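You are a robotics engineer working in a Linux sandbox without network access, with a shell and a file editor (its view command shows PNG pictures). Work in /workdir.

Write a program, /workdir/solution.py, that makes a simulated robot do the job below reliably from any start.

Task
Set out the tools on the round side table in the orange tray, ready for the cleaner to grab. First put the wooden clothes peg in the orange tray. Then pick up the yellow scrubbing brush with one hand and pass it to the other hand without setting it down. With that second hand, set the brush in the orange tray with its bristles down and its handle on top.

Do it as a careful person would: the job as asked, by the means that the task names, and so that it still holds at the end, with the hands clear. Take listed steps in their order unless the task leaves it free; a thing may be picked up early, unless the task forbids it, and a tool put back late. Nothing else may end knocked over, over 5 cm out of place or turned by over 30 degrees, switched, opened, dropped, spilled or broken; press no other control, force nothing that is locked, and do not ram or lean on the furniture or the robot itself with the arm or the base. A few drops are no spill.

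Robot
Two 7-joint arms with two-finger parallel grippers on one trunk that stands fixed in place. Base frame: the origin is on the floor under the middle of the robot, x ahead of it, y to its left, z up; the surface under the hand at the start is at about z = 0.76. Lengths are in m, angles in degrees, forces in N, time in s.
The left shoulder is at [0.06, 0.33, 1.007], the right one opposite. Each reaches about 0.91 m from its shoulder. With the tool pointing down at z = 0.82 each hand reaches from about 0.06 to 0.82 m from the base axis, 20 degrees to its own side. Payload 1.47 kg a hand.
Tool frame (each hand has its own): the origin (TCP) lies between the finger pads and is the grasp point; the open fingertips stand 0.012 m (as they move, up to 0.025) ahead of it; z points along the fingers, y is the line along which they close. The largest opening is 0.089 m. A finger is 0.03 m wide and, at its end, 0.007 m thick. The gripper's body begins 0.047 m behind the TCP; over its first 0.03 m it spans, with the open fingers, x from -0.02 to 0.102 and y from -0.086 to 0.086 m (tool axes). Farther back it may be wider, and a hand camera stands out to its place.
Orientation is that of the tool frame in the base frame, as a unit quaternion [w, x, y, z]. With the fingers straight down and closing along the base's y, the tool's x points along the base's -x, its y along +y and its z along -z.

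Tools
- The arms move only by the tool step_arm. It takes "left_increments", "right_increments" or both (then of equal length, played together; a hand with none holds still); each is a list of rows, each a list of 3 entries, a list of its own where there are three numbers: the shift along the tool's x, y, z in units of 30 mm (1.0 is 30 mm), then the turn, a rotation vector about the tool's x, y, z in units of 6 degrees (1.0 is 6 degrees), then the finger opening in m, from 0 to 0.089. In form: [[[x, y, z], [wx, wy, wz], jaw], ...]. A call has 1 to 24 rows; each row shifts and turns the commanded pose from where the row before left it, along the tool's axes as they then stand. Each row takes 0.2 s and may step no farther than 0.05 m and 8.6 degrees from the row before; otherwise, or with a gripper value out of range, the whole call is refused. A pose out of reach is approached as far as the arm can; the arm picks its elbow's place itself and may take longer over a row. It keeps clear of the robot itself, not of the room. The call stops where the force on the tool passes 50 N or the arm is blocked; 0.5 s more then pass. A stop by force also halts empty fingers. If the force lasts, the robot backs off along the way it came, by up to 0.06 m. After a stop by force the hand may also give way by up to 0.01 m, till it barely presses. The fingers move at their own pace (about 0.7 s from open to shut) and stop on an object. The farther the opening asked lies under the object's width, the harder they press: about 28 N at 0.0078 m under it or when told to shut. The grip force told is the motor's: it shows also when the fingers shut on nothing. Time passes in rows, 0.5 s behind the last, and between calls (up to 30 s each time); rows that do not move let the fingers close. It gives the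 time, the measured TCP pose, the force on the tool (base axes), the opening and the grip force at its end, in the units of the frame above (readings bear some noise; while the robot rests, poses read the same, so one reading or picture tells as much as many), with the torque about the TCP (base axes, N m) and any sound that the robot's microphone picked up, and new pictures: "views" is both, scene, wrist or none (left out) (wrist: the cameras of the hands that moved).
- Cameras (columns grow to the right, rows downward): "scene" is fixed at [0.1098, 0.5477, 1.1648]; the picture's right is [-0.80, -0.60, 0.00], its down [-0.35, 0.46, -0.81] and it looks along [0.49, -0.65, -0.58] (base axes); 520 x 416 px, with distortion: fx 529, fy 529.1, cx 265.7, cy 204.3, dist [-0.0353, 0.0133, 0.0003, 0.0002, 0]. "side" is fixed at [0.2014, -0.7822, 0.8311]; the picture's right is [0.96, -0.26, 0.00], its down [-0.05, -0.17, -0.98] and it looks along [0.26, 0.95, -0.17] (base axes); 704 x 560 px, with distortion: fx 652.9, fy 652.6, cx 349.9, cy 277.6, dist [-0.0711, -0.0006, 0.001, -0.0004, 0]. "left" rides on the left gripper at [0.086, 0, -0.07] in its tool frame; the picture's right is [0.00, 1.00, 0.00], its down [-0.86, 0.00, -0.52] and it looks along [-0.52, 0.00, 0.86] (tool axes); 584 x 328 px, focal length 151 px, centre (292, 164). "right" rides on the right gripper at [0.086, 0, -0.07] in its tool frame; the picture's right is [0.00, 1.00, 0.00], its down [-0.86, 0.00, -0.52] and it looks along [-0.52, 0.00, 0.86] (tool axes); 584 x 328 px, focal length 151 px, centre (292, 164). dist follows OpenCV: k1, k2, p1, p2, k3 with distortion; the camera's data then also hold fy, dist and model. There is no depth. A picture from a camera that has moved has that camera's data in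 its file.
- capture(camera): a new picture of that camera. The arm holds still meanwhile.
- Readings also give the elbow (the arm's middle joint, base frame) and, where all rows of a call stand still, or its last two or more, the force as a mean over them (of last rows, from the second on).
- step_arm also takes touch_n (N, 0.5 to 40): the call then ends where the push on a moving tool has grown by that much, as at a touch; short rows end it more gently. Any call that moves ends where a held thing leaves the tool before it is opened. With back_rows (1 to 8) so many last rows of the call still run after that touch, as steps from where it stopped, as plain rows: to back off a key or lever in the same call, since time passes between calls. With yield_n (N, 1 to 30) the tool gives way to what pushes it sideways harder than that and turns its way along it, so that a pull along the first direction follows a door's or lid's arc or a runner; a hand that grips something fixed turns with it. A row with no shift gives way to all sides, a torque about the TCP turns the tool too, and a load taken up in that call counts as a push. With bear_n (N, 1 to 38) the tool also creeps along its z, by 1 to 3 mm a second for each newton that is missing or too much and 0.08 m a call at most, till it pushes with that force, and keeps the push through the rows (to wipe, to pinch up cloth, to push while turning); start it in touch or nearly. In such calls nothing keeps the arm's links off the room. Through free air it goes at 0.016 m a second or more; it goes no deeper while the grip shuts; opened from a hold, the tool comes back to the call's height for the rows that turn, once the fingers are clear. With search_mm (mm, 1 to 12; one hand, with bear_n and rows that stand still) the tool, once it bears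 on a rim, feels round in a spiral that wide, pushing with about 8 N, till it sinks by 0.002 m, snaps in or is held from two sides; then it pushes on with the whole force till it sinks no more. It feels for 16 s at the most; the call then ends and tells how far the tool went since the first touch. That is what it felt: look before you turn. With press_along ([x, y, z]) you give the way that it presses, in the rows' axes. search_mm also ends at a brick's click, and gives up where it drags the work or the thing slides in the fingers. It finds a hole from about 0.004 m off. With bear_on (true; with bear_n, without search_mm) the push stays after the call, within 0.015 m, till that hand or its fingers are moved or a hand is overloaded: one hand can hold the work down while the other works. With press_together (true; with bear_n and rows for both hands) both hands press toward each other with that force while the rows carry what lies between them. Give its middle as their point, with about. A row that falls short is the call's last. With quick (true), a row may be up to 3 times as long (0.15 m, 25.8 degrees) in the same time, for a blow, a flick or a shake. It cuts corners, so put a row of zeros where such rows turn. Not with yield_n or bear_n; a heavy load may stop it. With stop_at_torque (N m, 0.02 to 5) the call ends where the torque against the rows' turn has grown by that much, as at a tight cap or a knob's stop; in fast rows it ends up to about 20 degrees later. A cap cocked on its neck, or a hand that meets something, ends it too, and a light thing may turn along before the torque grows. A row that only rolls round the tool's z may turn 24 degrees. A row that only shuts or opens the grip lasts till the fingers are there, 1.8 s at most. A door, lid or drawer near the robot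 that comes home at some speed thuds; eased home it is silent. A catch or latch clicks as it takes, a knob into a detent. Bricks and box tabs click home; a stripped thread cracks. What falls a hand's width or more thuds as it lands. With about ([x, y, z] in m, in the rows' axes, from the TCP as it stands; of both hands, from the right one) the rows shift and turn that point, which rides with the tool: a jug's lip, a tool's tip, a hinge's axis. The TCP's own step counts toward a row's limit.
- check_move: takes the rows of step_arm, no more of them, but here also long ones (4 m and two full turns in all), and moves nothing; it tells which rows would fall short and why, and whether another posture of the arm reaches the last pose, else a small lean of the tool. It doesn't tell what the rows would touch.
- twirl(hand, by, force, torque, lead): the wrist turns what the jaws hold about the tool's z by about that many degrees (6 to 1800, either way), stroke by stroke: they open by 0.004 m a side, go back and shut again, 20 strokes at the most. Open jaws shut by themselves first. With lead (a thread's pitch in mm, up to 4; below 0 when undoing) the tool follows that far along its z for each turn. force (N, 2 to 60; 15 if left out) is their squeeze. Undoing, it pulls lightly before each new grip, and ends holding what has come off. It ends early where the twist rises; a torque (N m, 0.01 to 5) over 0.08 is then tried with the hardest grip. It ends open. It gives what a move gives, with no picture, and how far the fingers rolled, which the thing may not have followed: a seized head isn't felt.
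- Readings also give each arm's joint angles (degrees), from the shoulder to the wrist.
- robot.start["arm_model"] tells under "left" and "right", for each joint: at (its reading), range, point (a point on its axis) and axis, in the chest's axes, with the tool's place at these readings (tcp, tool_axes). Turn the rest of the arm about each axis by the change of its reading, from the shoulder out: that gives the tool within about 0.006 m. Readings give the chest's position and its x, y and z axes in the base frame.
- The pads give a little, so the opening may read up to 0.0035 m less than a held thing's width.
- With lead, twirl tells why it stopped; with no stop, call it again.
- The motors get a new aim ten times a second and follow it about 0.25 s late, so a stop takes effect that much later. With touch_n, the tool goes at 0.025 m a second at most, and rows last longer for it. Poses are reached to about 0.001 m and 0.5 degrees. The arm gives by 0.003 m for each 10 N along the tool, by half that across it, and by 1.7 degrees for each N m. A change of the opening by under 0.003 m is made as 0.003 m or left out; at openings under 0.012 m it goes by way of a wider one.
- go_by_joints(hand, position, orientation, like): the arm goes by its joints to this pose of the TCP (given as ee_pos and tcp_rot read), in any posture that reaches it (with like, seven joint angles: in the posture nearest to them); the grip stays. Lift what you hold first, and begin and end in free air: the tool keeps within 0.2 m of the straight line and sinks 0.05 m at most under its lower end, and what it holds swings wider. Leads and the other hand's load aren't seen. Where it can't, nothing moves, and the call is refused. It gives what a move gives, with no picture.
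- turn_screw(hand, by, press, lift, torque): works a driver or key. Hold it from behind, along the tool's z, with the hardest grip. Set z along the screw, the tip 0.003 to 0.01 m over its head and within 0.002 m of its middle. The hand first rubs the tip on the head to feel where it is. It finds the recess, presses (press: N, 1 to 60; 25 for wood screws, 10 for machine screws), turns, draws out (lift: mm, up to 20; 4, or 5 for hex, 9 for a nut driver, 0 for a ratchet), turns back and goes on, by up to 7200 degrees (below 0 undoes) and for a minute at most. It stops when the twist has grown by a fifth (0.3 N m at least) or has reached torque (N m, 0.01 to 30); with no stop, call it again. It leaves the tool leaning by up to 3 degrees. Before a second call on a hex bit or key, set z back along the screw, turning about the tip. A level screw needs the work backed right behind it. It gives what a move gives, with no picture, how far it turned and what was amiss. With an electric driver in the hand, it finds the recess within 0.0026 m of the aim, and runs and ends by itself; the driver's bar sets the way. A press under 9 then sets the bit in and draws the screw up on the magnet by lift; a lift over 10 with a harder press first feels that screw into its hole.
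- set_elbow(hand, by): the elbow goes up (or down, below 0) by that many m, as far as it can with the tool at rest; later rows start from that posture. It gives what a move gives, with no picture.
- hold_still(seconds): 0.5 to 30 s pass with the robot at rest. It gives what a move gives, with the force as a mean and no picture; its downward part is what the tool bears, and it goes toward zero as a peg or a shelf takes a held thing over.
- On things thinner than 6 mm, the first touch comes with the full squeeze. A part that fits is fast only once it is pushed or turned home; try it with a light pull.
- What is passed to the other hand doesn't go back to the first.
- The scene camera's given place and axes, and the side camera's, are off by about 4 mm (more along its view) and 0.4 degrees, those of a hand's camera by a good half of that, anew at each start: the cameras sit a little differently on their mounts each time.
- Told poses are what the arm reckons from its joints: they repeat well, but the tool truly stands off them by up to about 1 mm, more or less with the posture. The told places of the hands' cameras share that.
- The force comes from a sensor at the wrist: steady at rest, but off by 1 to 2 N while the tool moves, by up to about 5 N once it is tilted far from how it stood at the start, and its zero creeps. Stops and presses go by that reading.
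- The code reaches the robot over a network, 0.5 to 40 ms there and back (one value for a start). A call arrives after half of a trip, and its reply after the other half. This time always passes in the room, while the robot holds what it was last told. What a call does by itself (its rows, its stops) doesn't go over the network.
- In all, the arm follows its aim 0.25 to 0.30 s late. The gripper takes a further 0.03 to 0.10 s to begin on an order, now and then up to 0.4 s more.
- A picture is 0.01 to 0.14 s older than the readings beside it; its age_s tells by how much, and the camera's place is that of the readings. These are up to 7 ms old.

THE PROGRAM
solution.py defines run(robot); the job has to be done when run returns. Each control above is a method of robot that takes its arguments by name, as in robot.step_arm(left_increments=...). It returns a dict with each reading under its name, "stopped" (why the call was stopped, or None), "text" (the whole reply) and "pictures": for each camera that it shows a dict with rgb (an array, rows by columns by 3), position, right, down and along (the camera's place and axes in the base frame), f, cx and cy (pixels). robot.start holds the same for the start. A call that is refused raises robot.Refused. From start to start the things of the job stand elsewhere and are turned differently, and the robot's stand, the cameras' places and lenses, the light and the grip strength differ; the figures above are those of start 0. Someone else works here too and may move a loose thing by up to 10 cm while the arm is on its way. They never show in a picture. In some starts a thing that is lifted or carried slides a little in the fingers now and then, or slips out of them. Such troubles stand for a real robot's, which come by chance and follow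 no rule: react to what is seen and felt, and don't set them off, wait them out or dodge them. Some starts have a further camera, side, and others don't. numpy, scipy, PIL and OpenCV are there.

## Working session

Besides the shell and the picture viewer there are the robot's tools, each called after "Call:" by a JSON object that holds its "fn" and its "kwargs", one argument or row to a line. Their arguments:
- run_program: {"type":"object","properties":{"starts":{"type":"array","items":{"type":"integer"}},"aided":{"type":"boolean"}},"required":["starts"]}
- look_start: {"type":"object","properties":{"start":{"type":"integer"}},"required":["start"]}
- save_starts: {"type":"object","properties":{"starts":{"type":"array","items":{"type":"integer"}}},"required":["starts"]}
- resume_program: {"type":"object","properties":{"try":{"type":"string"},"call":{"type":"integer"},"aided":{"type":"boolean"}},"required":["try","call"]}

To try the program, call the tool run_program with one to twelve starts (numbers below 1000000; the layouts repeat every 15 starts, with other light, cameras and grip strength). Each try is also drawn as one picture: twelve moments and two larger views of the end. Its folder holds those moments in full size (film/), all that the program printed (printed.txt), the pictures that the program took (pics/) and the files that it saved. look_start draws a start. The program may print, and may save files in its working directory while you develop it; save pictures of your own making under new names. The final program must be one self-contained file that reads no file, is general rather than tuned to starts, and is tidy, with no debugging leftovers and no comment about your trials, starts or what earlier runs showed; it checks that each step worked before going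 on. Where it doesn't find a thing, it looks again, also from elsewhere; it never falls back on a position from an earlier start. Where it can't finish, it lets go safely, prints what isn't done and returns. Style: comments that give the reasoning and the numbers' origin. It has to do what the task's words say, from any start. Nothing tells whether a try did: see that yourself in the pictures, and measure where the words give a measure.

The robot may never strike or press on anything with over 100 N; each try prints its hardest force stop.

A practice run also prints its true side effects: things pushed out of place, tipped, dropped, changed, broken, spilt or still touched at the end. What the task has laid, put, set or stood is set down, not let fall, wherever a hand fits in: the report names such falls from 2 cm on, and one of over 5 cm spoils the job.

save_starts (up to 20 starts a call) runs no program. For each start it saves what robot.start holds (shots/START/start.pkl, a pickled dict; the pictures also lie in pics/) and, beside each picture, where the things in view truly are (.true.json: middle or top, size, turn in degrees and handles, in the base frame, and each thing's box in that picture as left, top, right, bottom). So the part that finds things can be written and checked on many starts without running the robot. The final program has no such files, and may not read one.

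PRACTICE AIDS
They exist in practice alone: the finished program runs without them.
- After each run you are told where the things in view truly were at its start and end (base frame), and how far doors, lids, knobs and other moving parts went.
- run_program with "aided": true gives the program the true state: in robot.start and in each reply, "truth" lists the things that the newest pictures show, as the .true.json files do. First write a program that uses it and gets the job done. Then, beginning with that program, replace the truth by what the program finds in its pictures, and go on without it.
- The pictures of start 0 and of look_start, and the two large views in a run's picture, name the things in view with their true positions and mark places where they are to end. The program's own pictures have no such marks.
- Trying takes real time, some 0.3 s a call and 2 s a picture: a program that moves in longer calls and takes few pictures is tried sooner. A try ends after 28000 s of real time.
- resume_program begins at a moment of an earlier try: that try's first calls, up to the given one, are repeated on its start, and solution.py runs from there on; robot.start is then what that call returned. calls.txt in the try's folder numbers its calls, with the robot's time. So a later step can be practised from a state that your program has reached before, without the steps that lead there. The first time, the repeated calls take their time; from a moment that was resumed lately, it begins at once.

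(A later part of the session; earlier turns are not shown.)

```bash
cd /workdir && cat dev/build.sh && wc -l src/*.py && cat src/a_geom.py
```

```text
cd /workdir; if [ "$1" = final ]; then cat src/*.py > solution.py; else cat src/*.py dev/hooks.py $1 > solution.py; fi; python3 -m py_compile solution.py; rm -rf __pycache__
  193 src/a_geom.py
  401 src/b_see.py
   93 src/c_move.py
  273 src/d_plan.py
  406 src/e_job.py
 1366 total
import heapq
from collections import namedtuple
from contextlib import contextmanager, suppress
from itertools import islice, product

import cv2
import numpy as np
from scipy.optimize import least_squares, minimize
from scipy.spatial.transform import Rotation

HANDS = ("left", "right")
UP = np.array([0.0, 0.0, 1.0])

# ---------------------------------------------------------------------------
# Sizes (m). They were measured on the furniture, the tools and the gripper.
# Where anything stands is always found in the pictures.
# ---------------------------------------------------------------------------
TABLE_Z = 0.521                         # top of the round side table
TABLE_R, INLAY_R = 0.279, 0.250         # its wooden edge and its pale inlay
INLAY_COLOUR = np.array([1.075, 1.036, 0.89])    # red, green and blue over their mean
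TRAY_RIM = np.array([0.135, 0.114])     # half sizes of the tray's rim
TRAY_FLOOR = np.array([0.113, 0.092])   # half sizes of its floor
TRAY_H, FLOOR_Z = 0.045, TABLE_Z + 0.003
BOTTLE_R, BOTTLE_H = 0.0215, 0.185
PEG_L, PEG_W, PEG_H = 0.072, 0.012, 0.010
# The brush's frame: origin under the middle of the bristles, x to the pointed
# nose, z up to the handle. BAR is the middle of the handle's straight part.
BAR = np.array([-0.009, 0.0, 0.075])
BAR_W, BAR_H = 0.0255, 0.018
SIDE_ROLL, SIDE_PITCH = 106, 4          # toppled, it lies on its handle and its plate's tapering edge


def unit(v):
    return v / np.linalg.norm(v, axis=-1, keepdims=True)


def turn(axis, degrees):
    return Rotation.from_euler(axis, degrees, degrees=True).as_matrix()


def angle_of(rotation):
    return np.degrees(np.arccos(np.clip((np.trace(rotation) - 1) / 2, -1, 1)))


def heading(vector):
    return np.degrees(np.arctan2(vector[1], vector[0]))


def wrap(degrees, low=-180.0, span=360.0):
    return (degrees - low) % span + low


def ramp(x, zero, one):
    return np.clip((x - zero) / (one - zero), 0.0, 1.0)


class Pose:
    """A place p and axes R (columns); `a @ b` chains poses, a(x) maps points."""

    def __init__(self, p=(0, 0, 0), R=np.eye(3)):
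        self.p, self.R = np.array(p, float), np.array(R, float)

    def __matmul__(self, other):
        return Pose(self(other.p), self.R @ other.R)

    def __call__(self, points):
        return np.asarray(points, float) @ self.R.T + self.p

    def local(self, points):
        return (np.asarray(points, float) - self.p) @ self.R

    def inverse(self):
        return Pose(-self.p @ self.R, self.R.T)

    def moved(self, shift):
        return Pose(self.p + shift, self.R)

    def yaw(self):
        return heading(self.R[:, 0])

    def tilt(self):
        return np.degrees(np.arccos(np.clip(self.R[2, 2], -1, 1)))


def flat_pose(x, y, z, yaw):
    return Pose((x, y, z), turn("z", yaw))


class Shape:
    """A union of capsules: segments from a to b with radii r."""

    def __init__(self, a, b, r):
        self.a, self.b, self.r = np.array(a, float), np.array(b, float), np.array(r, float)

    @staticmethod
    def chains(*chains):
        """Each chain is (radius, point, point, ...)."""
        rows = [(a, b, r) for r, *points in chains for a, b in zip(points, points[1:])]
        return Shape(*zip(*rows))

    def __add__(self, other):
        return Shape(np.vstack([self.a, other.a]), np.vstack([self.b, other.b]), np.r_[self.r, other.r])

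    def at(self, pose):
        return Shape(pose(self.a), pose(self.b), self.r)

    def bottom(self):
        return (np.minimum(self.a[:, 2], self.b[:, 2]) - self.r).min()

    def balls(self):
        """Centres and radii of balls, no more than a radius apart, that fill it."""
        counts = np.ceil(np.linalg.norm(self.b - self.a, axis=1) / np.maximum(self.r, 0.007)).astype(int) + 1
        centres = [np.linspace(a, b, n) for a, b, n in zip(self.a, self.b, counts)]
        return np.vstack(centres), np.repeat(self.r, counts)

    def distance(self, points):
        """From each point to the surface (below 0 inside)."""
        e = self.b - self.a
        along = points @ e.T - (self.a * e).sum(1)
        square = (points ** 2).sum(1)[:, None] - 2 * points @ self.a.T + (self.a ** 2).sum(1)
        length = np.maximum((e * e).sum(1), 1e-12)
        t = np.clip(along / length, 0, 1)
        return (np.sqrt(np.maximum(square - 2 * t * along + t * t * length, 0)) - self.r).min(1)

    def misses(self, origin, rays):
        """By how much each unit ray misses each capsule, and how far along the ray."""
        a, e = self.a - origin, self.b - self.a
        ad, ed = rays @ a.T, rays @ e.T
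        aa, ae, ee = (a * a).sum(1) - ad ** 2, (a * e).sum(1) - ad * ed, (e * e).sum(1) - ed ** 2
        t = np.clip(-ae / np.maximum(ee, 1e-12), 0, 1)
        return np.sqrt(np.maximum(aa + 2 * t * ae + t * t * ee, 0)) - self.r, ad + t * ed

    def miss(self, origin, rays):
        return self.misses(origin, rays)[0].min(1)


def mirrored(*chains):
    return [(r, *[(x, s * y, z) for x, y, z in points]) for s in (1, -1) for r, *points in chains]


# The brush's yellow part, fitted to its outline: the plate's edge and filling,
# and the loop, whose oval section is two tubes side by side.
BRUSH_YELLOW = Shape.chains(*mirrored(
    (0.007, (0.074, 0, 0.028), (0.074, 0.005, 0.028), (0.044, 0.0255, 0.028),
     (-0.074, 0.0172, 0.028), (-0.074, 0, 0.028)),
    (0.007, (0.054, 0.015, 0.028), (-0.074, 0.010, 0.028)),
    (0.007, (0.074, 0.005, 0.028), (-0.074, 0.003, 0.028)),
    (0.009, (0.054, 0.0038, 0.036), (0.048, 0.0038, 0.064), (0.0347, 0.0038, 0.075),
     (-0.0528, 0.0038, 0.075), (-0.0652, 0.0038, 0.066), (-0.0663, 0.0038, 0.036))))
BRISTLES = Shape.chains(*mirrored(
    (0.009, (0.060, 0.003, 0.009), (0.042, 0.020, 0.009), (-0.064, 0.014, 0.009), (-0.064, 0, 0.009),
     (0.060, 0.003, 0.009))))
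BRUSH = BRUSH_YELLOW + BRISTLES
PEG = Shape.chains((PEG_W / 2, (-0.030, 0, 0), (0.030, 0, 0)))
NOTHING = Shape.chains((0, (0, 0, 0), (0, 0, 0)))


def tip_reach(jaw):
    """How far the fingertips stand ahead of the TCP: the linkage swings on an arc."""
    return float(np.interp(jaw, (0.03, 0.045, 0.06, 0.072, 0.089), (0.025, 0.0235, 0.021, 0.018, 0.0124)))


def finger_shape(jaw):
    tip, pad = tip_reach(jaw), jaw / 2
    return Shape.chains(*mirrored(
        *[(0.004, (x, pad + 0.004, tip - 0.004), (x, pad + 0.004, tip - 0.040)) for x in (-0.012, 0, 0.012)],
        (0.006, (0, pad + 0.007, tip - 0.015), (0, pad + 0.007, tip - 0.040))))


def body_shape(jaw):
    """The rest of a hand in its tool frame: linkage, housing, flange, camera and back plate."""
    root = (0, jaw / 2 + 0.008, tip_reach(jaw) - 0.046)
    knuckle = (0, 0.047 + 0.385 * jaw, -0.040 - 0.29 * jaw)
    return Shape.chains(
        *mirrored((0.008, root, knuckle, (0, 0.044, -0.080)), (0.012, root, (0, 0.018, -0.055))),
        *[(0.012, (x, -0.041, -0.058), (x, 0.041, -0.058)) for x in (-0.010, 0.018)],
        *[(0.030, (0.005, -0.024, z), (0.005, 0.024, z)) for z in (-0.082, -0.108)],
        (0.037, (0, -0.012, -0.135), (0, 0.012, -0.135)),
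        (0.044, (0, 0, -0.160), (0, 0, -0.260)),
        (0.014, (0, -0.048, -0.165), (0, 0.048, -0.165)),
        (0.020, (0.093, -0.003, -0.081), (0.093, 0.003, -0.081)),
        (0.007, (0.080, 0, -0.090), (0.035, 0, -0.122)),
        *[(0.015, (-0.042, -0.008, z), (-0.042, 0.008, z)) for z in (-0.093, -0.108)])


def hand_shape(jaw):
    return finger_shape(jaw) + body_shape(jaw)


def box_distance(points, half, radius=0.0):
    """Signed distance to a box with rounded corners, in as many dimensions as `half` has."""
    d = np.abs(points) - half + radius
    return np.linalg.norm(np.maximum(d, 0), axis=-1) + np.minimum(d.max(-1), 0) - radius
```

```bash
cd /workdir && cat src/e_job.py
```

```text
# ---------------------------------------------------------------------------
# Grips and places
# ---------------------------------------------------------------------------
HOVER = 0.09            # a grip is entered from this far back, where the camera has the whole thing in view
CARRY = 0.04            # loads stay low, so that one that slips out doesn't fall far
GRIP_OFFSET = 0.025     # from the handle's middle: the first hand leaves room for the second
MEETING_YAW = 235       # at the hand-over the brush points from the tray's side to the right arm's


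def grip_dock(cost, R, point, jaw):
    return Dock(cost, Pose(point - HOVER * R[:, 2], R), Pose(point, R), jaw)


def turn_cost(hand, R, yaw):
    """One for half a turn from this yaw."""
    return abs(wrap(lean_and_yaw(R)[1], WRIST_END[hand]) - wrap(yaw, WRIST_END[hand])) / 180


def peg_grips(hand, peg, yaw_now):
    """Across the peg where the fingers fit beside it, else from end to end."""
    across = [(0.5 * (offset != 0) + 0.5 * (jaw < 0.04), 0, offset, jaw, PEG_W)
              for offset in (0, -0.015, 0.015) for jaw in (0.04, 0.028)]
    for (cost, skew, offset, jaw, width), side, pitch in product(
            across + [(2.0, 90, 0, 0.089, PEG_L)], (0, 180), (0, -10, 10, -20, 20, -30, 30, -40, -50, -60)):
        R = down(peg.yaw() + skew + side, pitch)
        # A leaning hand pinches with the lower corner of its 0.03 wide pads, which
        # is to end 2.5 mm over the ground once they have closed.
        pinch = R @ (0.011 * np.sign(pitch) * ramp(abs(pitch), 0, 25), 0, tip_reach(width) - 0.003)
        corner = R @ (0.015 * np.sign(pitch), 0, tip_reach(width))
        point = peg((offset, 0, 0)) - (*pinch[:2], corner[2] + PEG_H / 2 - 0.0025)
        yield grip_dock(cost + abs(pitch) / 20 + turn_cost(hand, R, yaw_now), R, point, jaw)


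def first_grips(brush):
    """The right hand takes one half of the handle, with its camera and its lean to that end."""
    for end, pitch, roll, jaw in product((1, -1), (15, 25, 35, 45, 60, 5), (0, 15, -15, 30, -30, 45, -45), (0.06, 0.045)):
        R = brush.R @ down(90 - 90 * end, pitch, roll)
        cost = abs(pitch - 15) / 20 + abs(roll) / 8 + (jaw < 0.06) + turn_cost("right", R, MEETING_YAW)
        yield grip_dock(cost, R, brush(BAR + (end * GRIP_OFFSET, 0, 0)), jaw)


def held_end(hold):
    """Which end of the brush the holding hand's camera is at: 1 for the nose."""
    return np.sign(hold.R[0, 0])


def meetings(table, hold, jaw):
    """The brush level and low over the open part of the table, between the tray and the counter."""
    for x, y, rise, twist in product((-0.135, -0.16, -0.11), (-0.065, -0.04, -0.09), (0, 0.03, 0.08), (0, -15, -30, 12)):
        yaw = MEETING_YAW + twist + 90 - 90 * held_end(hold)
        pose = flat_pose(table[0] + x, table[1] + y, TABLE_Z + CARRY + rise, yaw) @ hold.inverse()
        yield Dock(40 * np.hypot(x + 0.135, y + 0.065) + 50 * rise + abs(twist) / 10, pose, pose, jaw)


def second_grips(brush, hold):
    """The left hand takes the other half. It leans far back with its camera on top, so that
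    the two hands make a V. The pads are 0.03 wide; 0.055 and more apart they don't meet."""
    end = held_end(hold)
    taken = end * (hold.inverse().p - BAR)[0]
    for gap, pitch in product((0.060, 0.055, 0.066), (55, 48, 62, 70)):
        if gap - taken < 0.054:         # the handle's end
            R = brush.R @ down(90 - 90 * end, -pitch)
            yield grip_dock(100 * abs(gap - 0.060) + abs(pitch - 55) / 15, R,
                            brush(BAR + (end * (taken - gap), 0, 0)), 0.06)


def middle_grips(hand, brush, yaw_now):
    """For a brush that has already been passed on."""
    for side, offset, pitch, roll, jaw in product((0, 180), (0, -0.025, 0.025), (0, -15, 15, -30, 30, -45, -60),
                                                  (0, 20, -20, 40, -40), (0.06, 0.045)):
        R = brush.R @ down(side, pitch, roll)
        cost = 20 * abs(offset) + abs(pitch) / 20 + abs(roll) / 8 + (jaw < 0.06) + turn_cost(hand, R, yaw_now)
        yield grip_dock(cost, R, brush(BAR + (offset, 0, 0)), jaw)


def side_grips(hand, brush, yaw_now):
    """For a toppled brush: square to the handle, one finger in the loop, the tips 2.5 mm over the ground."""
    jaw, lowest = 2 * BAR_H, BRUSH.at(brush).bottom() + 0.0025
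    for side, offset, pitch in product((0, 180), (0.01, -0.01, 0.025), (0, -12, 12, -25, 25, -40)):
        R = brush.R @ turn("x", -90 * np.sign(brush.R[2, 1])) @ down(side, pitch)
        point = brush(BAR + (offset, 0, 0))
        point += (lowest - finger_shape(jaw).at(Pose(point, R)).bottom()) * R[:, 2] / R[2, 2]
        yield grip_dock(20 * abs(offset - 0.01) + abs(pitch) / 12 + turn_cost(hand, R, yaw_now), R, point, jaw)


def place_dock(cost, thing, pose, rise):
    goal = pose @ thing.hold.inverse()
    way_out = [goal.moved(rise * UP)]
    if thing.held_sideways() and pose.tilt() < 45:
        # The finger in the loop would hook the handle, so it first goes along as the brush rocks upright.
        rocked = goal.moved(-0.03 * unit(goal.R[:, 2] * (1, 1, 0)) - 0.006 * UP)
        way_out = [rocked, rocked.moved(-0.06 * goal.R[:, 2])]
    return Dock(cost, goal.moved(rise * UP), goal, min(thing.width + 0.02, 0.089), way_out)


def tray_places(scene, thing, yaw_now):
    """The peg goes along the tray's long side that the bottle is on, at the other end.
    That leaves the rest of the floor to the brush."""
    tray = scene.tray
    side = (1, 1) if scene.bottle is None else np.sign(tray.local(scene.bottle)[:2])
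    best, z = ((-0.045, 0.055), PEG_H / 2) if thing is scene.peg else ((0, -0.025), 0)
    rise = TRAY_H + ROOMY + SAG * (thing is scene.brush)
    for dx, dy, skew in product(np.arange(-3, 4) * 0.012, np.arange(-3, 4) * 0.01, range(0, 360, 15)):
        x, y, _ = tray((*(np.multiply(best, side) + (dx, dy)), 0))
        dock = place_dock(0, thing, flat_pose(x, y, FLOOR_Z + z, tray.yaw() + skew), rise)
        yield dock._replace(cost=50 * np.hypot(dx, dy) + abs(wrap(skew, -90, 180)) / 30
                            + 3 * turn_cost(thing.hand, dock.goal.R, yaw_now))


def stances(thing, now):
    """Ways to stand a held thing, and their costs.

    A brush that is held from its side needs a hand that leans far, which the left arm does best
    when it points about as at the hand-over. 25 degrees of roll may stay: from under about 33 (the
    bristles' half width over the height of its weight) it rocks upright. Failing that, it is laid back.
    """
    if not thing.held_sideways():
        return [(0, turn("z", now.yaw()))]
    along = thing.hold.R[2]         # the tool's z in the brush's frame
    level = turn("z", MEETING_YAW - heading(along))
    ways = [(abs(twist - 10) / 20, twist, 25) for twist in (-20, -5, 10, 25, 40)] + [(9, 0, SIDE_ROLL)]
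    return [(cost, turn("z", twist) @ level @ turn("x", -roll * np.sign(along[1]))) for cost, twist, roll in ways]


def table_places(scene, thing):
    """Any free place on the table, the nearer the better."""
    now = scene.pose_of(thing)
    spots = grid(scene.table, 0.18, 0.03, 0).reshape(-1, 3)
    spots = spots[np.linalg.norm((spots - scene.table)[:, :2], axis=1) < 0.19]
    for spot, (cost, R) in product(spots, stances(thing, now)):
        pose = Pose(spot + (ground_under(spot, scene.tray) - thing.shape.at(Pose(R=R)).bottom()) * UP, R)
        yield place_dock(cost + 10 * np.linalg.norm((spot - now.p)[:2]), thing, pose, 0.05)


# ---------------------------------------------------------------------------
# The job
# ---------------------------------------------------------------------------
# Out of the other hand's way and over the counter's height, with the cameras facing the table.
REST = {"left": Pose((0.45, 0.29, 0.84), down(165)), "right": Pose((0.45, -0.29, 0.84), down(205))}
REST_JOINTS = [-85, 40, 95, 138, -50, 58, -155]     # about how either arm stands there, its elbow up and out
# Further places to look from: (x, y, z) from the middle of the table's top, yaw and pitch.
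LOOKOUTS = (((-0.14, 0.00, 0.20), 180, 0), ((-0.10, 0.13, 0.22), 150, 0), ((-0.17, -0.07, 0.17), 140, 25),
            ((-0.05, 0.16, 0.27), 215, 0), ((-0.20, 0.00, 0.22), 30, 0))
STEPS = 30          # the job takes five; the rest are for setbacks


class Job:
    def __init__(self, robot):
        self.arms = Arms(robot)
        self.scene = Scene(self.arms)
        self.mover = Mover(self.arms, self.scene)
        self.troubles = (Setback, robot.Refused)
        self.passed, self.setbacks = False, 0

    def yaw(self, hand):
        return lean_and_yaw(self.arms.tool(hand).R)[1]

    def unflip(self, hand):
        """From the rest pose. The hand may swing 0.2 wide, so it first goes up and away from the wall."""
        arms = self.arms
        if arms.is_flipped(hand):
            high = Pose(REST[hand].p * (1, 0.75, 1) + (-0.02, 0, 0.12), REST[hand].R)
            if arms.follow(hand, glide(arms.tool(hand), high)):
                with suppress(self.troubles):       # refused, it goes on in the posture it has
                    arms.change_posture(hand, high, REST_JOINTS)
            arms.follow(hand, glide(arms.tool(hand), REST[hand], WRIST_END[hand]))

    def get_ready(self):
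        """Finds the table. Till then the hands keep over the counter's height, where the air is free."""
        arms = self.arms
        for hand in HANDS:
            start = arms.tool(hand)
            high = start.moved(max(REST[hand].p[2] - start.p[2], 0) * UP)
            arms.follow(hand, glide(start, high) + glide(high, REST[hand], WRIST_END[hand]))
        for hand in HANDS:
            self.unflip(hand)
        for shift in ((0, 0, 0), (0.1, -0.1, 0.05), (-0.05, -0.15, 0.1)):
            if any(shift):
                arms.follow("left", glide(arms.tool("left"), REST["left"].moved(shift)))
            self.scene.look(*HANDS)
            if self.scene.tray is not None:
                return
            self.scene.table = None
        raise Setback("the table with the tray isn't in view")

    def park(self, hand):
        rest = REST[hand]
        if np.linalg.norm(self.arms.tool(hand).p - rest.p) > 0.01:
            self.mover.travel(hand, rest, rest.moved((-0.06, 0, 0.06)), Pose(rest.p, down(self.yaw(hand))))
            if not self.scene.load(hand):
                self.unflip(hand)

    def find(self, hand, thing):
        """Looks for a lying thing from one lookout after another, beginning with a new one after setbacks."""
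        scene = self.scene
        self.park(other(hand))
        if self.setbacks and self.arms.is_flipped(hand):
            self.park(hand)
        poses = [Pose(scene.table + offset, down(yaw, pitch)) for offset, yaw, pitch in LOOKOUTS]
        first = self.setbacks // 3 % len(poses)
        poses = poses[first:] + poses[:first]
        # From here all of the tray lies ahead of the fingers. It comes first for what should be in there.
        over_tray = Pose(scene.tray.p + (-0.02, 0, 0.22), down(180))
        poses.insert(0 if thing.pose is not None and self.in_tray(thing) else 1, over_tray)
        for pose in poses:
            with suppress(Setback):
                self.mover.travel(hand, pose, pose.moved(0.08 * UP))
                if self.arms.jaw[hand] < 0.08:      # wide open, the fingers hide the least
                    self.arms.grip(hand, 0.089)
                scene.look(*HANDS)
                if thing.seen:
                    return
        thing.pose = None
        raise Setback(f"the {thing.name} isn't in view")

    def check_loads(self):
        """A thing that has slipped out lets the fingers shut."""
        for thing in self.scene.things:
            if thing.hand and self.arms.width(thing.hand) < 0.5 * min(thing.width, 0.02):
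                thing.hand, thing.pose, thing.seen = None, None, False
                raise Setback(f"the {thing.name} slipped out")

    @contextmanager
    def inside(self, hand, dock):
        """After a setback between a dock's entry and its goal, the hand goes back the way it came."""
        try:
            yield
        except Setback:
            self.mover.failed.append(dock.goal)
            if not self.scene.load(hand) and self.arms.jaw[hand] < dock.jaw:
                self.arms.grip(hand, dock.jaw)
            self.arms.follow(hand, glide(self.arms.tool(hand), dock.entry))
            raise

    def feel_in(self, hand, goal):
        """Goes the last of the way slowly. The force reading wanders by 2 N; at twice that it stops."""
        self.arms.follow(hand, glide(self.arms.tool(hand), goal, step=0.005), touch_n=4)
        if np.linalg.norm(self.arms.tool(hand).p - goal.p) > 0.004:
            raise Setback(f"the {hand} hand met something on its way in")

    def close_on(self, hand, thing, width):
        self.arms.grip(hand, 0.0)
        if abs(self.arms.width(hand) - width) > 0.006:
            raise Setback(f"the {hand} hand missed the {thing.name}")

    def look_closely(self, hand, thing, metres, degrees):
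        """The brush, as a neighbour, only has to be about where the grip was planned for."""
        scene, views = self.scene, self.scene.views(hand)
        if thing is scene.peg and scene.brush.pose is not None:
            known = scene.brush.pose
            if not scene.confirm(views, scene.brush, 0.02, 15):
                raise Setback("the brush has moved")
            scene.brush.pose = known
        if not scene.confirm(views, thing, metres, degrees):
            raise Setback(f"the {thing.name} has moved")

    def grips(self, hand, thing):
        if thing is self.scene.peg:
            return peg_grips(hand, thing.pose, self.yaw(hand))
        if thing.toppled():
            return side_grips(hand, thing.pose, self.yaw(hand))
        return middle_grips(hand, thing.pose, self.yaw(hand)) if self.passed else first_grips(thing.pose)

    def brush_blocks_peg(self):
        peg, brush = self.scene.things
        beside = not brush.hand and brush.pose is not None and np.linalg.norm(brush.pose.p - peg.pose.p) < 0.2
        return beside and next(self.mover.best_docks("left", self.grips("left", peg)), None) is None

    def pick(self, hand, thing):
        arms, scene = self.arms, self.scene
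        self.find(hand, thing)
        if thing is scene.peg and self.brush_blocks_peg():
            # Then the brush is picked up early, and waits in the right hand.
            hand, thing = "right", scene.brush
            self.find(hand, thing)
        if thing.toppled():
            self.park("right")
            hand = "left"
        with self.inside(hand, self.mover.approach(hand, self.grips(hand, thing))):
            self.look_closely(hand, thing, 0.015, 15)
        dock = self.mover.approach(hand, self.grips(hand, thing))       # the same, set right by the closer look
        arms.grip(hand, dock.jaw)
        with self.inside(hand, dock):
            # It is looked at once more before the fingers pass its sides, and before they close.
            # Open, they leave it 0.008 and more to either side.
            for pose in (dock.goal.moved(-0.04 * dock.goal.R[:, 2]), dock.goal):
                self.feel_in(hand, pose)
                self.look_closely(hand, thing, 0.008, 10)
            if thing is scene.peg:
                self.close_on(hand, thing, PEG_L if dock.jaw > PEG_L else PEG_W)
            else:
                self.close_on(hand, thing, BAR_H if thing.toppled() else BAR_W)
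        thing.hand, thing.hold, thing.width = hand, arms.tool(hand).inverse() @ thing.pose, arms.width(hand)
        arms.follow(hand, glide(arms.tool(hand), arms.tool(hand).moved(0.012 * UP)))

    def pass_brush(self):
        arms, scene, brush = self.arms, self.scene, self.scene.brush
        self.park("left")
        # It may slide in the fingers, so each hand aims anew from a second look.
        for _ in range(2):
            scene.look(*HANDS)
            self.mover.approach("right", meetings(scene.table, brush.hold, brush.width))
            self.check_loads()
        arms.grip("left", 0.06)
        for _ in range(2):
            scene.look(*HANDS)
            dock = self.mover.approach("left", second_grips(scene.pose_of(brush), brush.hold))
            self.check_loads()
        with self.inside("left", dock):
            self.feel_in("left", dock.goal)
            self.check_loads()
            self.close_on("left", brush, BAR_W)
        brush.hold = arms.tool("left").inverse() @ scene.pose_of(brush)
        brush.hand, brush.width, self.passed = "left", arms.width("left"), True
        arms.grip("right", 0.06)
        tool = arms.tool("right")
        self.mover.travel("right", tool.moved(-HOVER * tool.R[:, 2]), tool.moved(HOVER * UP))

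    def set_down(self, thing, places):
        """Lowers the thing till the ground bears it, and lets go."""
        arms, hand = self.arms, thing.hand
        for _ in range(2):
            self.check_loads()
            self.scene.look(*HANDS)
            self.park(other(hand))
            dock = self.mover.approach(hand, places())
        with self.inside(hand, dock):
            # Short rows keep the push small. A thing that hangs askew touches early, and
            # is pushed a little harder to lay it flat.
            for newtons in (3, 8):
                self.check_loads()
                arms.follow(hand, glide(arms.tool(hand), dock.goal.moved(-0.02 * UP), step=0.003), touch_n=newtons)
                if arms.tool(hand).p[2] < dock.goal.p[2] + 0.005:
                    break
            self.check_loads()
            if arms.tool(hand).p[2] > dock.goal.p[2] + 0.018:
                raise Setback(f"the {thing.name} met something over the ground")
        lies, miss = self.scene.pose_of(thing), arms.tool(hand).p - dock.goal.p
        z = ground_under(lies.p, self.scene.tray) + PEG_H / 2 * (thing is self.scene.peg)
        thing.pose, thing.hand = flat_pose(*lies.p[:2], z, lies.yaw()), None
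        arms.grip(hand, dock.jaw)
        arms.follow(hand, through(arms.tool(hand), *[pose.moved(miss) for pose in dock.way_out]))

    def in_tray(self, thing):
        ends = self.scene.tray.local(thing.pose([(-0.03, 0, 0), (0.03, 0, 0)]))
        return (box_distance(ends[:, :2], TRAY_FLOOR) < 0.003).all()

    def put_in_tray(self, thing):
        hand = thing.hand
        self.set_down(thing, lambda: tray_places(self.scene, thing, self.yaw(hand)))
        self.find(hand, thing)
        thing.placed = self.in_tray(thing) and not thing.toppled()
        if not thing.placed:
            raise Setback(f"the {thing.name} didn't come to lie in the tray")

    def step(self):
        """Does what comes next; False when all is done."""
        scene = self.scene
        if scene.tray is None:
            self.get_ready()
        self.check_loads()
        thing = next((thing for thing in scene.things if not thing.placed), None)
        if thing is None:
            return False
        if scene.brush.hand and scene.brush.held_sideways():
            self.set_down(scene.brush, lambda: table_places(scene, scene.brush))
            self.park("left")
        elif thing.hand is None:
            self.pick("left" if thing is scene.peg or self.passed else "right", thing)
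        elif thing.hand == "right":
            self.pass_brush()
        else:
            self.put_in_tray(thing)
        return True

    def finish(self):
        """Sets down what a hand still holds, and takes the hands away."""
        for thing in self.scene.things:
            for _ in range(3):
                if thing.hand:
                    with suppress(self.troubles):
                        self.set_down(thing, lambda: table_places(self.scene, thing))
        for hand in HANDS:
            if self.scene.table is not None:
                with suppress(self.troubles):
                    self.park(hand)

    def run(self):
        for _ in range(STEPS):
            try:
                if not self.step():
                    break
            except self.troubles as trouble:
                self.setbacks += 1
                print(f"Setback: {trouble}.")
        self.finish()
        undone = [f"the {thing.name} isn't in the tray" for thing in self.scene.things if not thing.placed]
        if not self.passed:
            undone.append("the brush wasn't passed to the other hand")
        print(f"Not done: {'; '.join(undone)}." if undone else "Done.")


def run(robot):
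    Job(robot).run()
```

```bash
cd /workdir && cat src/b_see.py
```

```text
# ---------------------------------------------------------------------------
# Seeing
# ---------------------------------------------------------------------------
# The least that counts as seen. A brush in plain view matches about 0.9. A peg scores
# 0.6 and more; the table's wooden edge and other look-alikes stay under 0.35.
BRUSH_MATCH, PEG_SCORE = 0.6, 0.45


class View:
    """One picture of a hand camera, its colour classes and what the robot hides in it."""

    def __init__(self, hand, picture, robot_shape, gains=(1, 1, 1)):
        self.hand, self.robot = hand, robot_shape
        self.origin = np.array(picture["position"], float)
        self.axes = np.array([picture["right"], picture["down"], picture["along"]], float)
        self.f, self.middle = picture["f"], np.array([picture["cx"], picture["cy"]])
        self.rgb = cv2.GaussianBlur(np.asarray(picture["rgb"], np.float32)[..., :3] / 255, (0, 0), 0.6)
        self.classify(gains)

    def classify(self, gains):
        """Soft masks by hue and saturation, which hardly change in shadow.

        The camera's tone curve adds 10 degrees of hue from black to white, and 5 more where
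        red is clipped. Without that the hues are: tray 7-14, the table's edge 20-26,
        peg 28-36, brush 38-48. The inlay's saturation stays under 0.35.
        """
        hue, self.sat, _ = cv2.split(cv2.cvtColor(self.rgb * np.float32(gains), cv2.COLOR_RGB2HSV))
        self.val = self.rgb.max(-1)
        self.hue = hue = wrap(hue, -60) - 10 * (self.val - 0.5) - 5 * ramp(self.val, 0.97, 1.0)
        lit = ramp(self.val, 0.05, 0.09)
        self.orange = lit * ramp(hue, -5, 2) * ramp(hue, 20, 16) * ramp(self.sat, 0.50, 0.64)
        self.brown = lit * ramp(hue, 15, 19) * ramp(hue, 31, 27) * ramp(self.sat, 0.40, 0.55)
        # Shadows and bristles take on colour from their surroundings, so dark pixels need more of it.
        vivid = self.sat + 0.3 * (np.minimum(self.val, 0.65) - 0.5)
        # Where the table's edge blurs into the inlay, hue times colourfulness stays under about 11.
        self.wood = (lit * ramp(hue - 3 * ramp(self.val, 0.3, 0.1), 25, 29) * ramp(hue, 42, 37)
                     * ramp(vivid * hue, 10, 14))
        # The tray's strong colour bleeds into a thin thing, so in there all that is duller counts.
        self.dull = lit * np.maximum(ramp(hue, 15, 20), ramp(self.sat, 0.76, 0.64))
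        yellow = lit * ramp(hue, 33, 39) * ramp(hue, 66, 58) * ramp(vivid, 0.42, 0.58)
        # Where yellow blurs into orange, the edge lies halfway between their hues.
        around = np.ones((7, 7), np.uint8)
        fringe = cv2.dilate(yellow, around) * cv2.dilate(self.orange, around) * ramp(hue, 21, 29) * ramp(self.sat, 0.4, 0.55)
        self.yellow = np.maximum(yellow, lit * fringe)

    def white_balance(self, table):
        """Channel gains that give the table's inlay its own cream colour; None if little of it shows."""
        points = grid(table, INLAY_R, 0.01, TABLE_Z).reshape(-1, 3)
        points = points[np.linalg.norm(points - table, axis=1) < INLAY_R - 0.015]
        colours = self.sample(self.rgb, points[~self.hidden(points, self.robot, 0.005)])
        top, low = colours.max(1), colours.min(1)
        colours = colours[(low > 0.55 * top) & (top > 0.12) & (top < 0.95)]
        if len(colours) < 100:
            return None
        colours = colours[colours.max(1) >= np.percentile(colours.max(1), 60)]
        return INLAY_COLOUR / np.median(colours / colours.mean(1, keepdims=True), axis=0)

    def project(self, points):
        """Pixels of points; those behind the camera land outside the picture."""
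        q = (points - self.origin) @ self.axes.T
        return self.middle + self.f * np.clip(q[..., :2] / np.maximum(q[..., 2:], 1e-6), -5, 5)

    def rays(self, pixels):
        return unit(np.c_[(pixels - self.middle) / self.f, np.ones(len(pixels))] @ self.axes)

    def on_plane(self, rays, z):
        return self.origin + rays * ((z - self.origin[2]) / np.minimum(rays[:, 2:], -1e-3))

    def sample(self, image, points):
        """The image's values at a list or a grid of points; 0 outside the picture."""
        pixels = self.project(points).astype(np.float32)
        if pixels.ndim == 2:
            return self.sample(image, points[:, None])[:, 0] if len(points) else image[0, :0]
        return cv2.remap(np.float32(image), pixels[..., 0], pixels[..., 1], cv2.INTER_LINEAR)

    def hidden(self, points, shape, margin=0.002):
        """Whether the shape stands between the camera and each point."""
        offsets = points.reshape(-1, 3) - self.origin
        ranges = np.linalg.norm(offsets, axis=1, keepdims=True)
        miss, depth = shape.misses(self.origin, offsets / ranges)
        # A hand camera sits inside its own housing, which hides nothing.
        return ((miss < margin) & (depth > 0.035) & (depth < ranges)).any(1).reshape(points.shape[:-1])

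    def outline(self, mask, most=160):
        """Rays through the edge of a soft mask, leaving out the picture's border."""
        x, y, w, h = cv2.boundingRect((mask > 0.5).astype(np.uint8))
        if w == 0:
            return np.zeros((0, 3))
        x, y = max(x - 2, 0), max(y - 2, 0)
        fine = cv2.resize(mask[y:y + h + 4, x:x + w + 4], None, fx=3, fy=3) > 0.5
        contours, _ = cv2.findContours(fine.astype(np.uint8), cv2.RETR_EXTERNAL, cv2.CHAIN_APPROX_NONE)
        # Holes are mostly highlights, and short contours are grain.
        longest = max(len(c) for c in contours)
        pixels = np.vstack([c[:, 0] for c in contours if len(c) >= 0.1 * longest]) / 3 - 1 / 3 + (x, y)
        pixels = pixels[((pixels > 1) & (pixels < np.array(mask.shape[::-1]) - 2)).all(1)]
        return self.rays(pixels[::len(pixels) // most + 1]) if len(pixels) else np.zeros((0, 3))

    def blobs(self, image, centre, reach, z, least_area):
        """The image with only those patches left that lie near `centre` at height z and are
        big enough (area as seen from the camera), and the rays through their middles."""
        count, labels, stats, middles = cv2.connectedComponentsWithStats((image > 0.5).astype(np.uint8))
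        rays = self.rays(np.nan_to_num(middles))
        places = self.on_plane(rays, z)
        # A pixel at angle a from the optical axis covers cos(a)^3 / f^2 of solid angle.
        areas = (stats[:, cv2.CC_STAT_AREA] * (rays @ self.axes[2]) ** 3
                 * ((places - self.origin) ** 2).sum(1) / self.f ** 2)
        keep = (np.linalg.norm(places[:, :2] - centre[:2], axis=1) < reach) & (areas > least_area)
        keep[0] = False
        near = cv2.dilate(keep[labels].astype(np.uint8), np.ones((3, 3), np.uint8))
        return image * near, places[keep], areas[keep]


def grid(centre, half, step, z):
    ticks = np.arange(-round(half / step), round(half / step) + 1) * step
    x, y = np.meshgrid(centre[0] + ticks, centre[1] + ticks)
    return np.stack([x, y, np.full_like(x, z)], -1)


def find_table(views):
    """The middle of the table's top, or None: where a brown ring surrounds a pale one."""
    points = grid((0.6, 0.0), 0.6, 0.004, TABLE_Z)     # all the floor plan that the arms reach
    radius = np.linalg.norm(grid((0, 0), 0.3, 0.004, 0), axis=-1)
    edge = ((radius > INLAY_R) & (radius < TABLE_R - 0.008)).astype(np.float32)
    beside = ((radius > INLAY_R - 0.028) & (radius < INLAY_R)).astype(np.float32)
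    kernel = edge / edge.sum() - beside / beside.sum()
    score = sum(cv2.filter2D(view.sample(view.brown, points), -1, kernel, borderType=cv2.BORDER_CONSTANT)
                for view in views)
    best = np.unravel_index(score.argmax(), score.shape)
    return points[best] if score[best] > 0.1 * len(views) else None


def fit(gaps, start, scale=0.0015, steps=25, prior=None):
    """The parameters that close the gaps, and their cost.

    Large gaps, as of edges that something else cuts off, count for little (Cauchy's loss). An
    outline's errors hang together, so all of it weighs as 30 measurements against `prior`,
    which gives each parameter's distance from what is expected in standard deviations.
    """
    def residuals(q):
        r = gaps(q) / scale
        return np.r_[np.sign(r) * np.sqrt(np.log1p(r * r) * 30 / len(r)), prior(q) if prior else []]

    return least_squares(residuals, start, max_nfev=steps, ftol=1e-4, xtol=1e-4, x_scale="jac")


def centred(gaps):
    """In shadow and against another colour a whole outline lies up to 0.003 inside the true one,
    which would draw a tapering or half hidden thing out of place. Most of that is taken
    out; the rest is left to tell how far away the thing is."""
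    return gaps - 0.7 * np.clip(gaps, -0.003, 0.001).mean()


def tray_miss(view, rays, tray):
    """By how much rays miss the tray: it is the hull of its rim, its lip and its foot."""
    levels = ((TRAY_H - 0.002, TRAY_RIM), (TRAY_H - 0.008, TRAY_RIM), (0.001, TRAY_FLOOR + 0.002))
    gaps = [box_distance(tray.local(view.on_plane(rays, TABLE_Z + z))[:, :2], half, 0.02) for z, half in levels]
    return np.min(gaps, axis=0)


def find_tray(views, table, known=None):
    """The tray's pose from the outline of the large orange patches; None where too little shows."""
    edges, guesses = [], []
    for view in views:
        mask, places, areas = view.blobs(view.orange, table, TABLE_R, TABLE_Z + TRAY_H / 2, 0.004)
        rays = view.outline(mask)
        rays = rays[~view.hidden(view.on_plane(rays, TABLE_Z + TRAY_H), view.robot, 0.005)]
        if len(rays) > 30:
            edges.append((view, rays))
            guesses.append((areas.max(), places[areas.argmax()]))
    if not edges:
        return None

    def tray_at(q):
        return flat_pose(q[0], q[1], TABLE_Z, q[2])

    def gaps(q):
        return np.concatenate([centred(tray_miss(view, rays, tray_at(q))) for view, rays in edges])

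    def share(q):
        """How much of the way round the tray the outline fits it, in 36 sectors."""
        rim = np.vstack([view.on_plane(rays, TABLE_Z + TRAY_H) for view, rays in edges])
        return len(set(heading(tray_at(q).local(rim[np.abs(gaps(q)) < 0.004]).T) // 10)) / 36

    guess = max(guesses, key=lambda g: g[0])[1]
    rough = min((fit(gaps, (*guess[:2], yaw), 0.006) for yaw in range(0, 180, 30)), key=lambda f: f.cost)
    anew = fit(gaps, rough.x).x
    if known is None:
        return tray_at(anew) if share(anew) > 0.4 else None
    # Hands often hide much of it, so a known pose is only set right, unless another is plainly better.
    old = np.array([*known.p[:2], known.yaw()])
    near = fit(gaps, old, 0.003, prior=lambda q: (q - old) / (0.002, 0.002, 1)).x
    if share(anew) > max(share(near) + 0.2, 0.5):
        return tray_at((*anew[:2], wrap(anew[2], old[2] - 90, 180)))
    return tray_at(near) if share(near) > 0.8 else None


# Places on the tray's floor, in its frame, where a bottle fits.
BOTTLE_SPOTS = grid((0, 0), 0.11, 0.005, FLOOR_Z - TABLE_Z).reshape(-1, 3)
BOTTLE_SPOTS = BOTTLE_SPOTS[box_distance(BOTTLE_SPOTS[:, :2], TRAY_FLOOR) < -0.012]


def bottle_votes(views, tray):
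    """For each spot, how much speaks for the clear bottle standing there: it pales the orange behind it."""
    feet = tray(BOTTLE_SPOTS)
    bottles = Shape(feet + BOTTLE_R * UP, feet + 0.10 * UP, np.full(len(feet), BOTTLE_R))
    opening = grid((0, 0), 0.135, 0.006, TRAY_H).reshape(-1, 3)
    opening = tray(opening[box_distance(opening[:, :2], TRAY_RIM, 0.02) < -0.006])
    votes = np.zeros(len(feet))
    for view in views:
        points = opening[~view.hidden(opening, view.robot, 0.006)]
        pale = ramp(view.sat, 0.72, 0.6) * ramp(view.hue, 24, 20) * ramp(view.val, 0.12, 0.2)
        votes += view.sample(pale - view.orange, points) @ (bottles.misses(view.origin, unit(points - view.origin))[0] < 0)
    return votes


def bottle_shape(foot):
    """Generous: its spray head may point any way."""
    return Shape.chains((BOTTLE_R + 0.004, foot, foot + 0.12 * UP), (0.04, foot + 0.14 * UP, foot + (BOTTLE_H - 0.025) * UP))


def ground_under(point, tray):
    return FLOOR_Z if box_distance(tray.local(point)[:2], TRAY_FLOOR) < 0 else TABLE_Z


def brush_edges(views, centre, reach):
    """Per view the rays along the brush's yellow outline, and places to start fitting from."""
    edges, guesses = [], []
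    for view in views:
        mask, places, areas = view.blobs(view.yellow, centre, reach, centre[2], 0.0004)
        rays = view.outline(mask)
        if len(rays):
            # Where a finger cuts the outline off, it isn't the brush's own.
            far = view.origin + rays * np.linalg.norm(centre - view.origin)
            rays = rays[~view.hidden(far, view.robot, 0.002)]
        if len(rays) > 25:
            edges.append((view, rays))
            guesses.append((areas.sum(), np.average(places, axis=0, weights=areas)))
    return edges, [place for _, place in sorted(guesses, key=lambda g: -g[0])]


def brush_gaps(edges, pose):
    def gaps(view, rays):
        miss = BRUSH_YELLOW.at(pose).miss(view.origin, rays)
        if pose.local(view.origin)[2] > 0:
            return miss
        return np.maximum(miss, -BRISTLES.at(pose).miss(view.origin, rays))     # from below, they cut into it

    return np.concatenate([centred(gaps(*edge)) for edge in edges])


def brush_match(edges, pose):
    """The share of the outline that the pose explains to 4 mm, less the share of the
    brush that should then be in plain view and isn't yellow."""
    points = pose(BRUSH_YELLOW.balls()[0])
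    wrong = shown = 0
    for view, _ in edges:
        covers = view.robot + BRISTLES.at(pose)
        plain = points[~view.hidden(points, covers, 0.004) & (view.sample(view.val, points) > 0.15)]
        wrong, shown = wrong + (view.sample(view.yellow, plain) < 0.2).sum(), shown + len(plain)
    return np.mean(np.abs(brush_gaps(edges, pose)) < 0.004) - wrong / max(shown, 1)


def resting_brush(x, y, z, yaw, roll):
    """The brush with its plate's middle over (x, y), rolled about its length, lying on height z."""
    R = turn("z", yaw) @ turn("y", -SIDE_PITCH * (abs(roll) > 90)) @ turn("x", roll)
    return Pose(np.array([x, y, z - BRUSH.at(Pose(R=R)).bottom()]) - R[:, 2] * (0.045, 0.045, 0), R)


def find_brush(views, table, tray):
    """The pose of the brush at rest and how well it matches, or (None, 0). In doubt it stands upright."""
    edges, guesses = brush_edges(views, table + 0.05 * UP, TABLE_R + 0.04)
    if not edges:
        return None, 0.0
    z = ground_under(guesses[0], tray)
    thinned = [(view, rays[::3]) for view, rays in edges]
    tries = []
    for roll in (0, SIDE_ROLL, -SIDE_ROLL):
        def gaps(q, some=thinned):
            return brush_gaps(some, resting_brush(q[0], q[1], z, q[2], roll))

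        rough = sorted((fit(gaps, (*guesses[0][:2], yaw), 0.005, 10) for yaw in range(0, 360, 45)),
                       key=lambda f: f.cost)
        # Its two ends are much alike, so the best guess is also tried the other way round.
        for start in [f.x for f in rough[:3]] + [rough[0].x + (0, 0, 180)]:
            fine = fit(lambda q: gaps(q, edges), start)
            pose = resting_brush(*fine.x[:2], z, fine.x[2], roll)
            tries.append((pose, brush_match(edges, pose) - 0.1 * (roll != 0), fine.cost))
        pose, match, _ = max(tries, key=lambda t: t[1] - t[2] / 30)
        if match > 0.85:        # plainly found
            break
    return pose, match


def refit_brush(views, pose):
    """The brush's pose after a shift and turn on the table from `pose`, and how well it
    matches; (None, 0) where nothing yellow shows near there."""
    edges, _ = brush_edges(views, pose((0, 0, 0.05)), 0.2)
    if not edges:
        return None, 0.0

    def shifted(q):
        return Pose(pose.p + (q[0], q[1], 0), turn("z", q[2]) @ pose.R)

    best = shifted(fit(lambda q: brush_gaps(edges, shifted(q)), (0, 0, 0), 0.003,
                       prior=lambda q: q / (0.008, 0.008, 8)).x)
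    return best, brush_match(edges, best)


def find_held_brush(views, tool, hold):
    """The brush's pose in the tool's frame, starting from `hold`, and how well it matches.

    It can slide and swing between the pads, but they keep its handle in their middle plane.
    """
    edges, _ = brush_edges(views, (tool @ hold)((0, 0, 0.05)), 0.15)
    if not edges:
        return hold, 0.0

    def held(q):
        return Pose(q[:3], Rotation.from_rotvec(q[3:], degrees=True).as_matrix()) @ hold

    def gaps(q):
        return brush_gaps(edges, tool @ held(q))

    def prior(q):
        off_plane = held(q)([BAR - (0.04, 0, 0), BAR + (0.04, 0, 0)])[:, 1]
        return np.r_[off_plane / 0.002, q / (0.006, 0.003, 0.004, 2, 7, 2)]

    rough = [fit(gaps, (0, 0, 0, 0, swing, 0), 0.004, 12, prior) for swing in (0, -20, 20)]
    pose = held(fit(gaps, min(rough, key=lambda f: f.cost).x, prior=prior).x)
    return pose, brush_match(edges, tool @ pose)


def peg_template(yaw, shift=(0, 0)):
    """Weights on a 2 mm grid for the peg itself and for a band around it. The band counts
    double beyond the ends, which tells a peg from a piece of a long edge."""
    offsets = ((grid((0, 0), 0.062, 0.002, 0) - (*shift, 0)) @ turn("z", yaw))[..., :2]
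    gap = box_distance(offsets, np.array([PEG_L, PEG_W]) / 2)
    bar, band = ramp(gap, 0.0015, -0.0015), ramp(gap, 0.003, 0.006) * ramp(gap, 0.016, 0.013)
    ends = ramp(box_distance(np.abs(offsets) - (0.053, 0), np.array([0.008, 0.006])), 0.0015, -0.0015)
    return np.float32(bar / bar.sum()), np.float32(band / band.sum() + 0.7 * ends / ends.sum())


def behind_wall(view, points, tray):
    """Whether the tray's wall, with its 0.012 wide lip, hides each point."""
    at_rim = view.on_plane(unit(points.reshape(-1, 3) - view.origin), TABLE_Z + TRAY_H).reshape(points.shape)
    over_rim = box_distance(tray.local(at_rim)[..., :2], TRAY_RIM, 0.02)
    inside = box_distance(tray.local(points)[..., :2], TRAY_FLOOR) < 0
    return np.where(inside, over_rim > -0.012, over_rim < 0.003) & (points[..., 2] < TABLE_Z + TRAY_H)


def wood_map(views, points, covers, tray):
    """How much each of a grid of points looks like wood, and how far that can be told."""
    coarse = points[::2, ::2]
    from_floor = box_distance(tray.local(points)[..., :2], TRAY_FLOOR)
    covered = covers.distance(coarse.reshape(-1, 3)).reshape(coarse.shape[:2]) < 0.004
    wood, seen, near = np.zeros((3, *points.shape[:2]))
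    for view in views:
        free = ~view.hidden(coarse, view.robot + covers, 0.005) & ~behind_wall(view, coarse, tray) & ~covered
        free = np.kron(free, np.ones((2, 2)))[:len(points), :len(points)]
        # From 0.42 m on the peg is under 4 pixels wide and blurs into its ground.
        sharp = (0.42 ** 2 / ((points - view.origin) ** 2).sum(-1)) ** 2
        weight = sharp * free * view.sample(ramp(view.val, 0.05, 0.11), points)
        wood += weight * np.where(from_floor < 0, view.sample(view.dull, points), view.sample(view.wood, points))
        seen, near = seen + weight, near + sharp
    # The spring and the gap between the peg's tails are filled in.
    wood = cv2.morphologyEx(np.float32(wood / np.maximum(seen, 1)), cv2.MORPH_CLOSE, np.ones((5, 5), np.uint8))
    # Only a close view gets the benefit of the doubt for what is hidden or in deep shadow.
    return wood, np.float32(np.max([wood, ramp(seen, 0, 1), ramp(near, 6, 2)], axis=0))


def find_peg(views, centre, reach, covers, tray):
    """The best pose for a lying peg within reach of centre, and its score (1 is perfect).

    The pictures are laid flat at the height of the peg's middle and searched for a bar of wood
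    colour that has none around it. `covers` is what may hide the table, beside the hands.
    """
    points = grid(centre, reach + 0.064, 0.002, TABLE_Z + PEG_H / 2)
    points[box_distance(tray.local(points)[..., :2], TRAY_FLOOR) < 0, 2] += FLOOR_Z - TABLE_Z
    wood, known = wood_map(views, points, covers, tray)

    def score(template, total):
        bar, band = template
        return (total(wood, bar) - total(wood, band)) / np.maximum(total(known, bar), 0.67)

    def everywhere(image, weights):
        return cv2.filter2D(image, -1, weights, borderType=cv2.BORDER_CONSTANT)

    def at_best(image, weights):
        return (image[row - 31:row + 32, column - 31:column + 32] * weights).sum()

    allowed = np.linalg.norm(points[..., :2] - centre[:2], axis=-1) < reach
    maps = np.where(allowed, [score(peg_template(yaw), everywhere) for yaw in range(0, 180, 10)], -9)
    k, row, column = np.unravel_index(maps.argmax(), maps.shape)
    start = np.array([0, 0, 10 * k])        # mm, mm, degrees
    best = minimize(lambda q: -score(peg_template(q[2], np.clip(q[:2], -6, 6) / 1000), at_best), start,
                    method="Nelder-Mead",
                    options={"initial_simplex": start + np.diag([2, 2, 4, 0])[:, :3], "xatol": 0.1, "fatol": 1e-3})
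    x, y, z = points[row, column] + (*np.clip(best.x[:2], -6, 6) / 1000, 0)
    return flat_pose(x, y, z, best.x[2]), -best.fun
```

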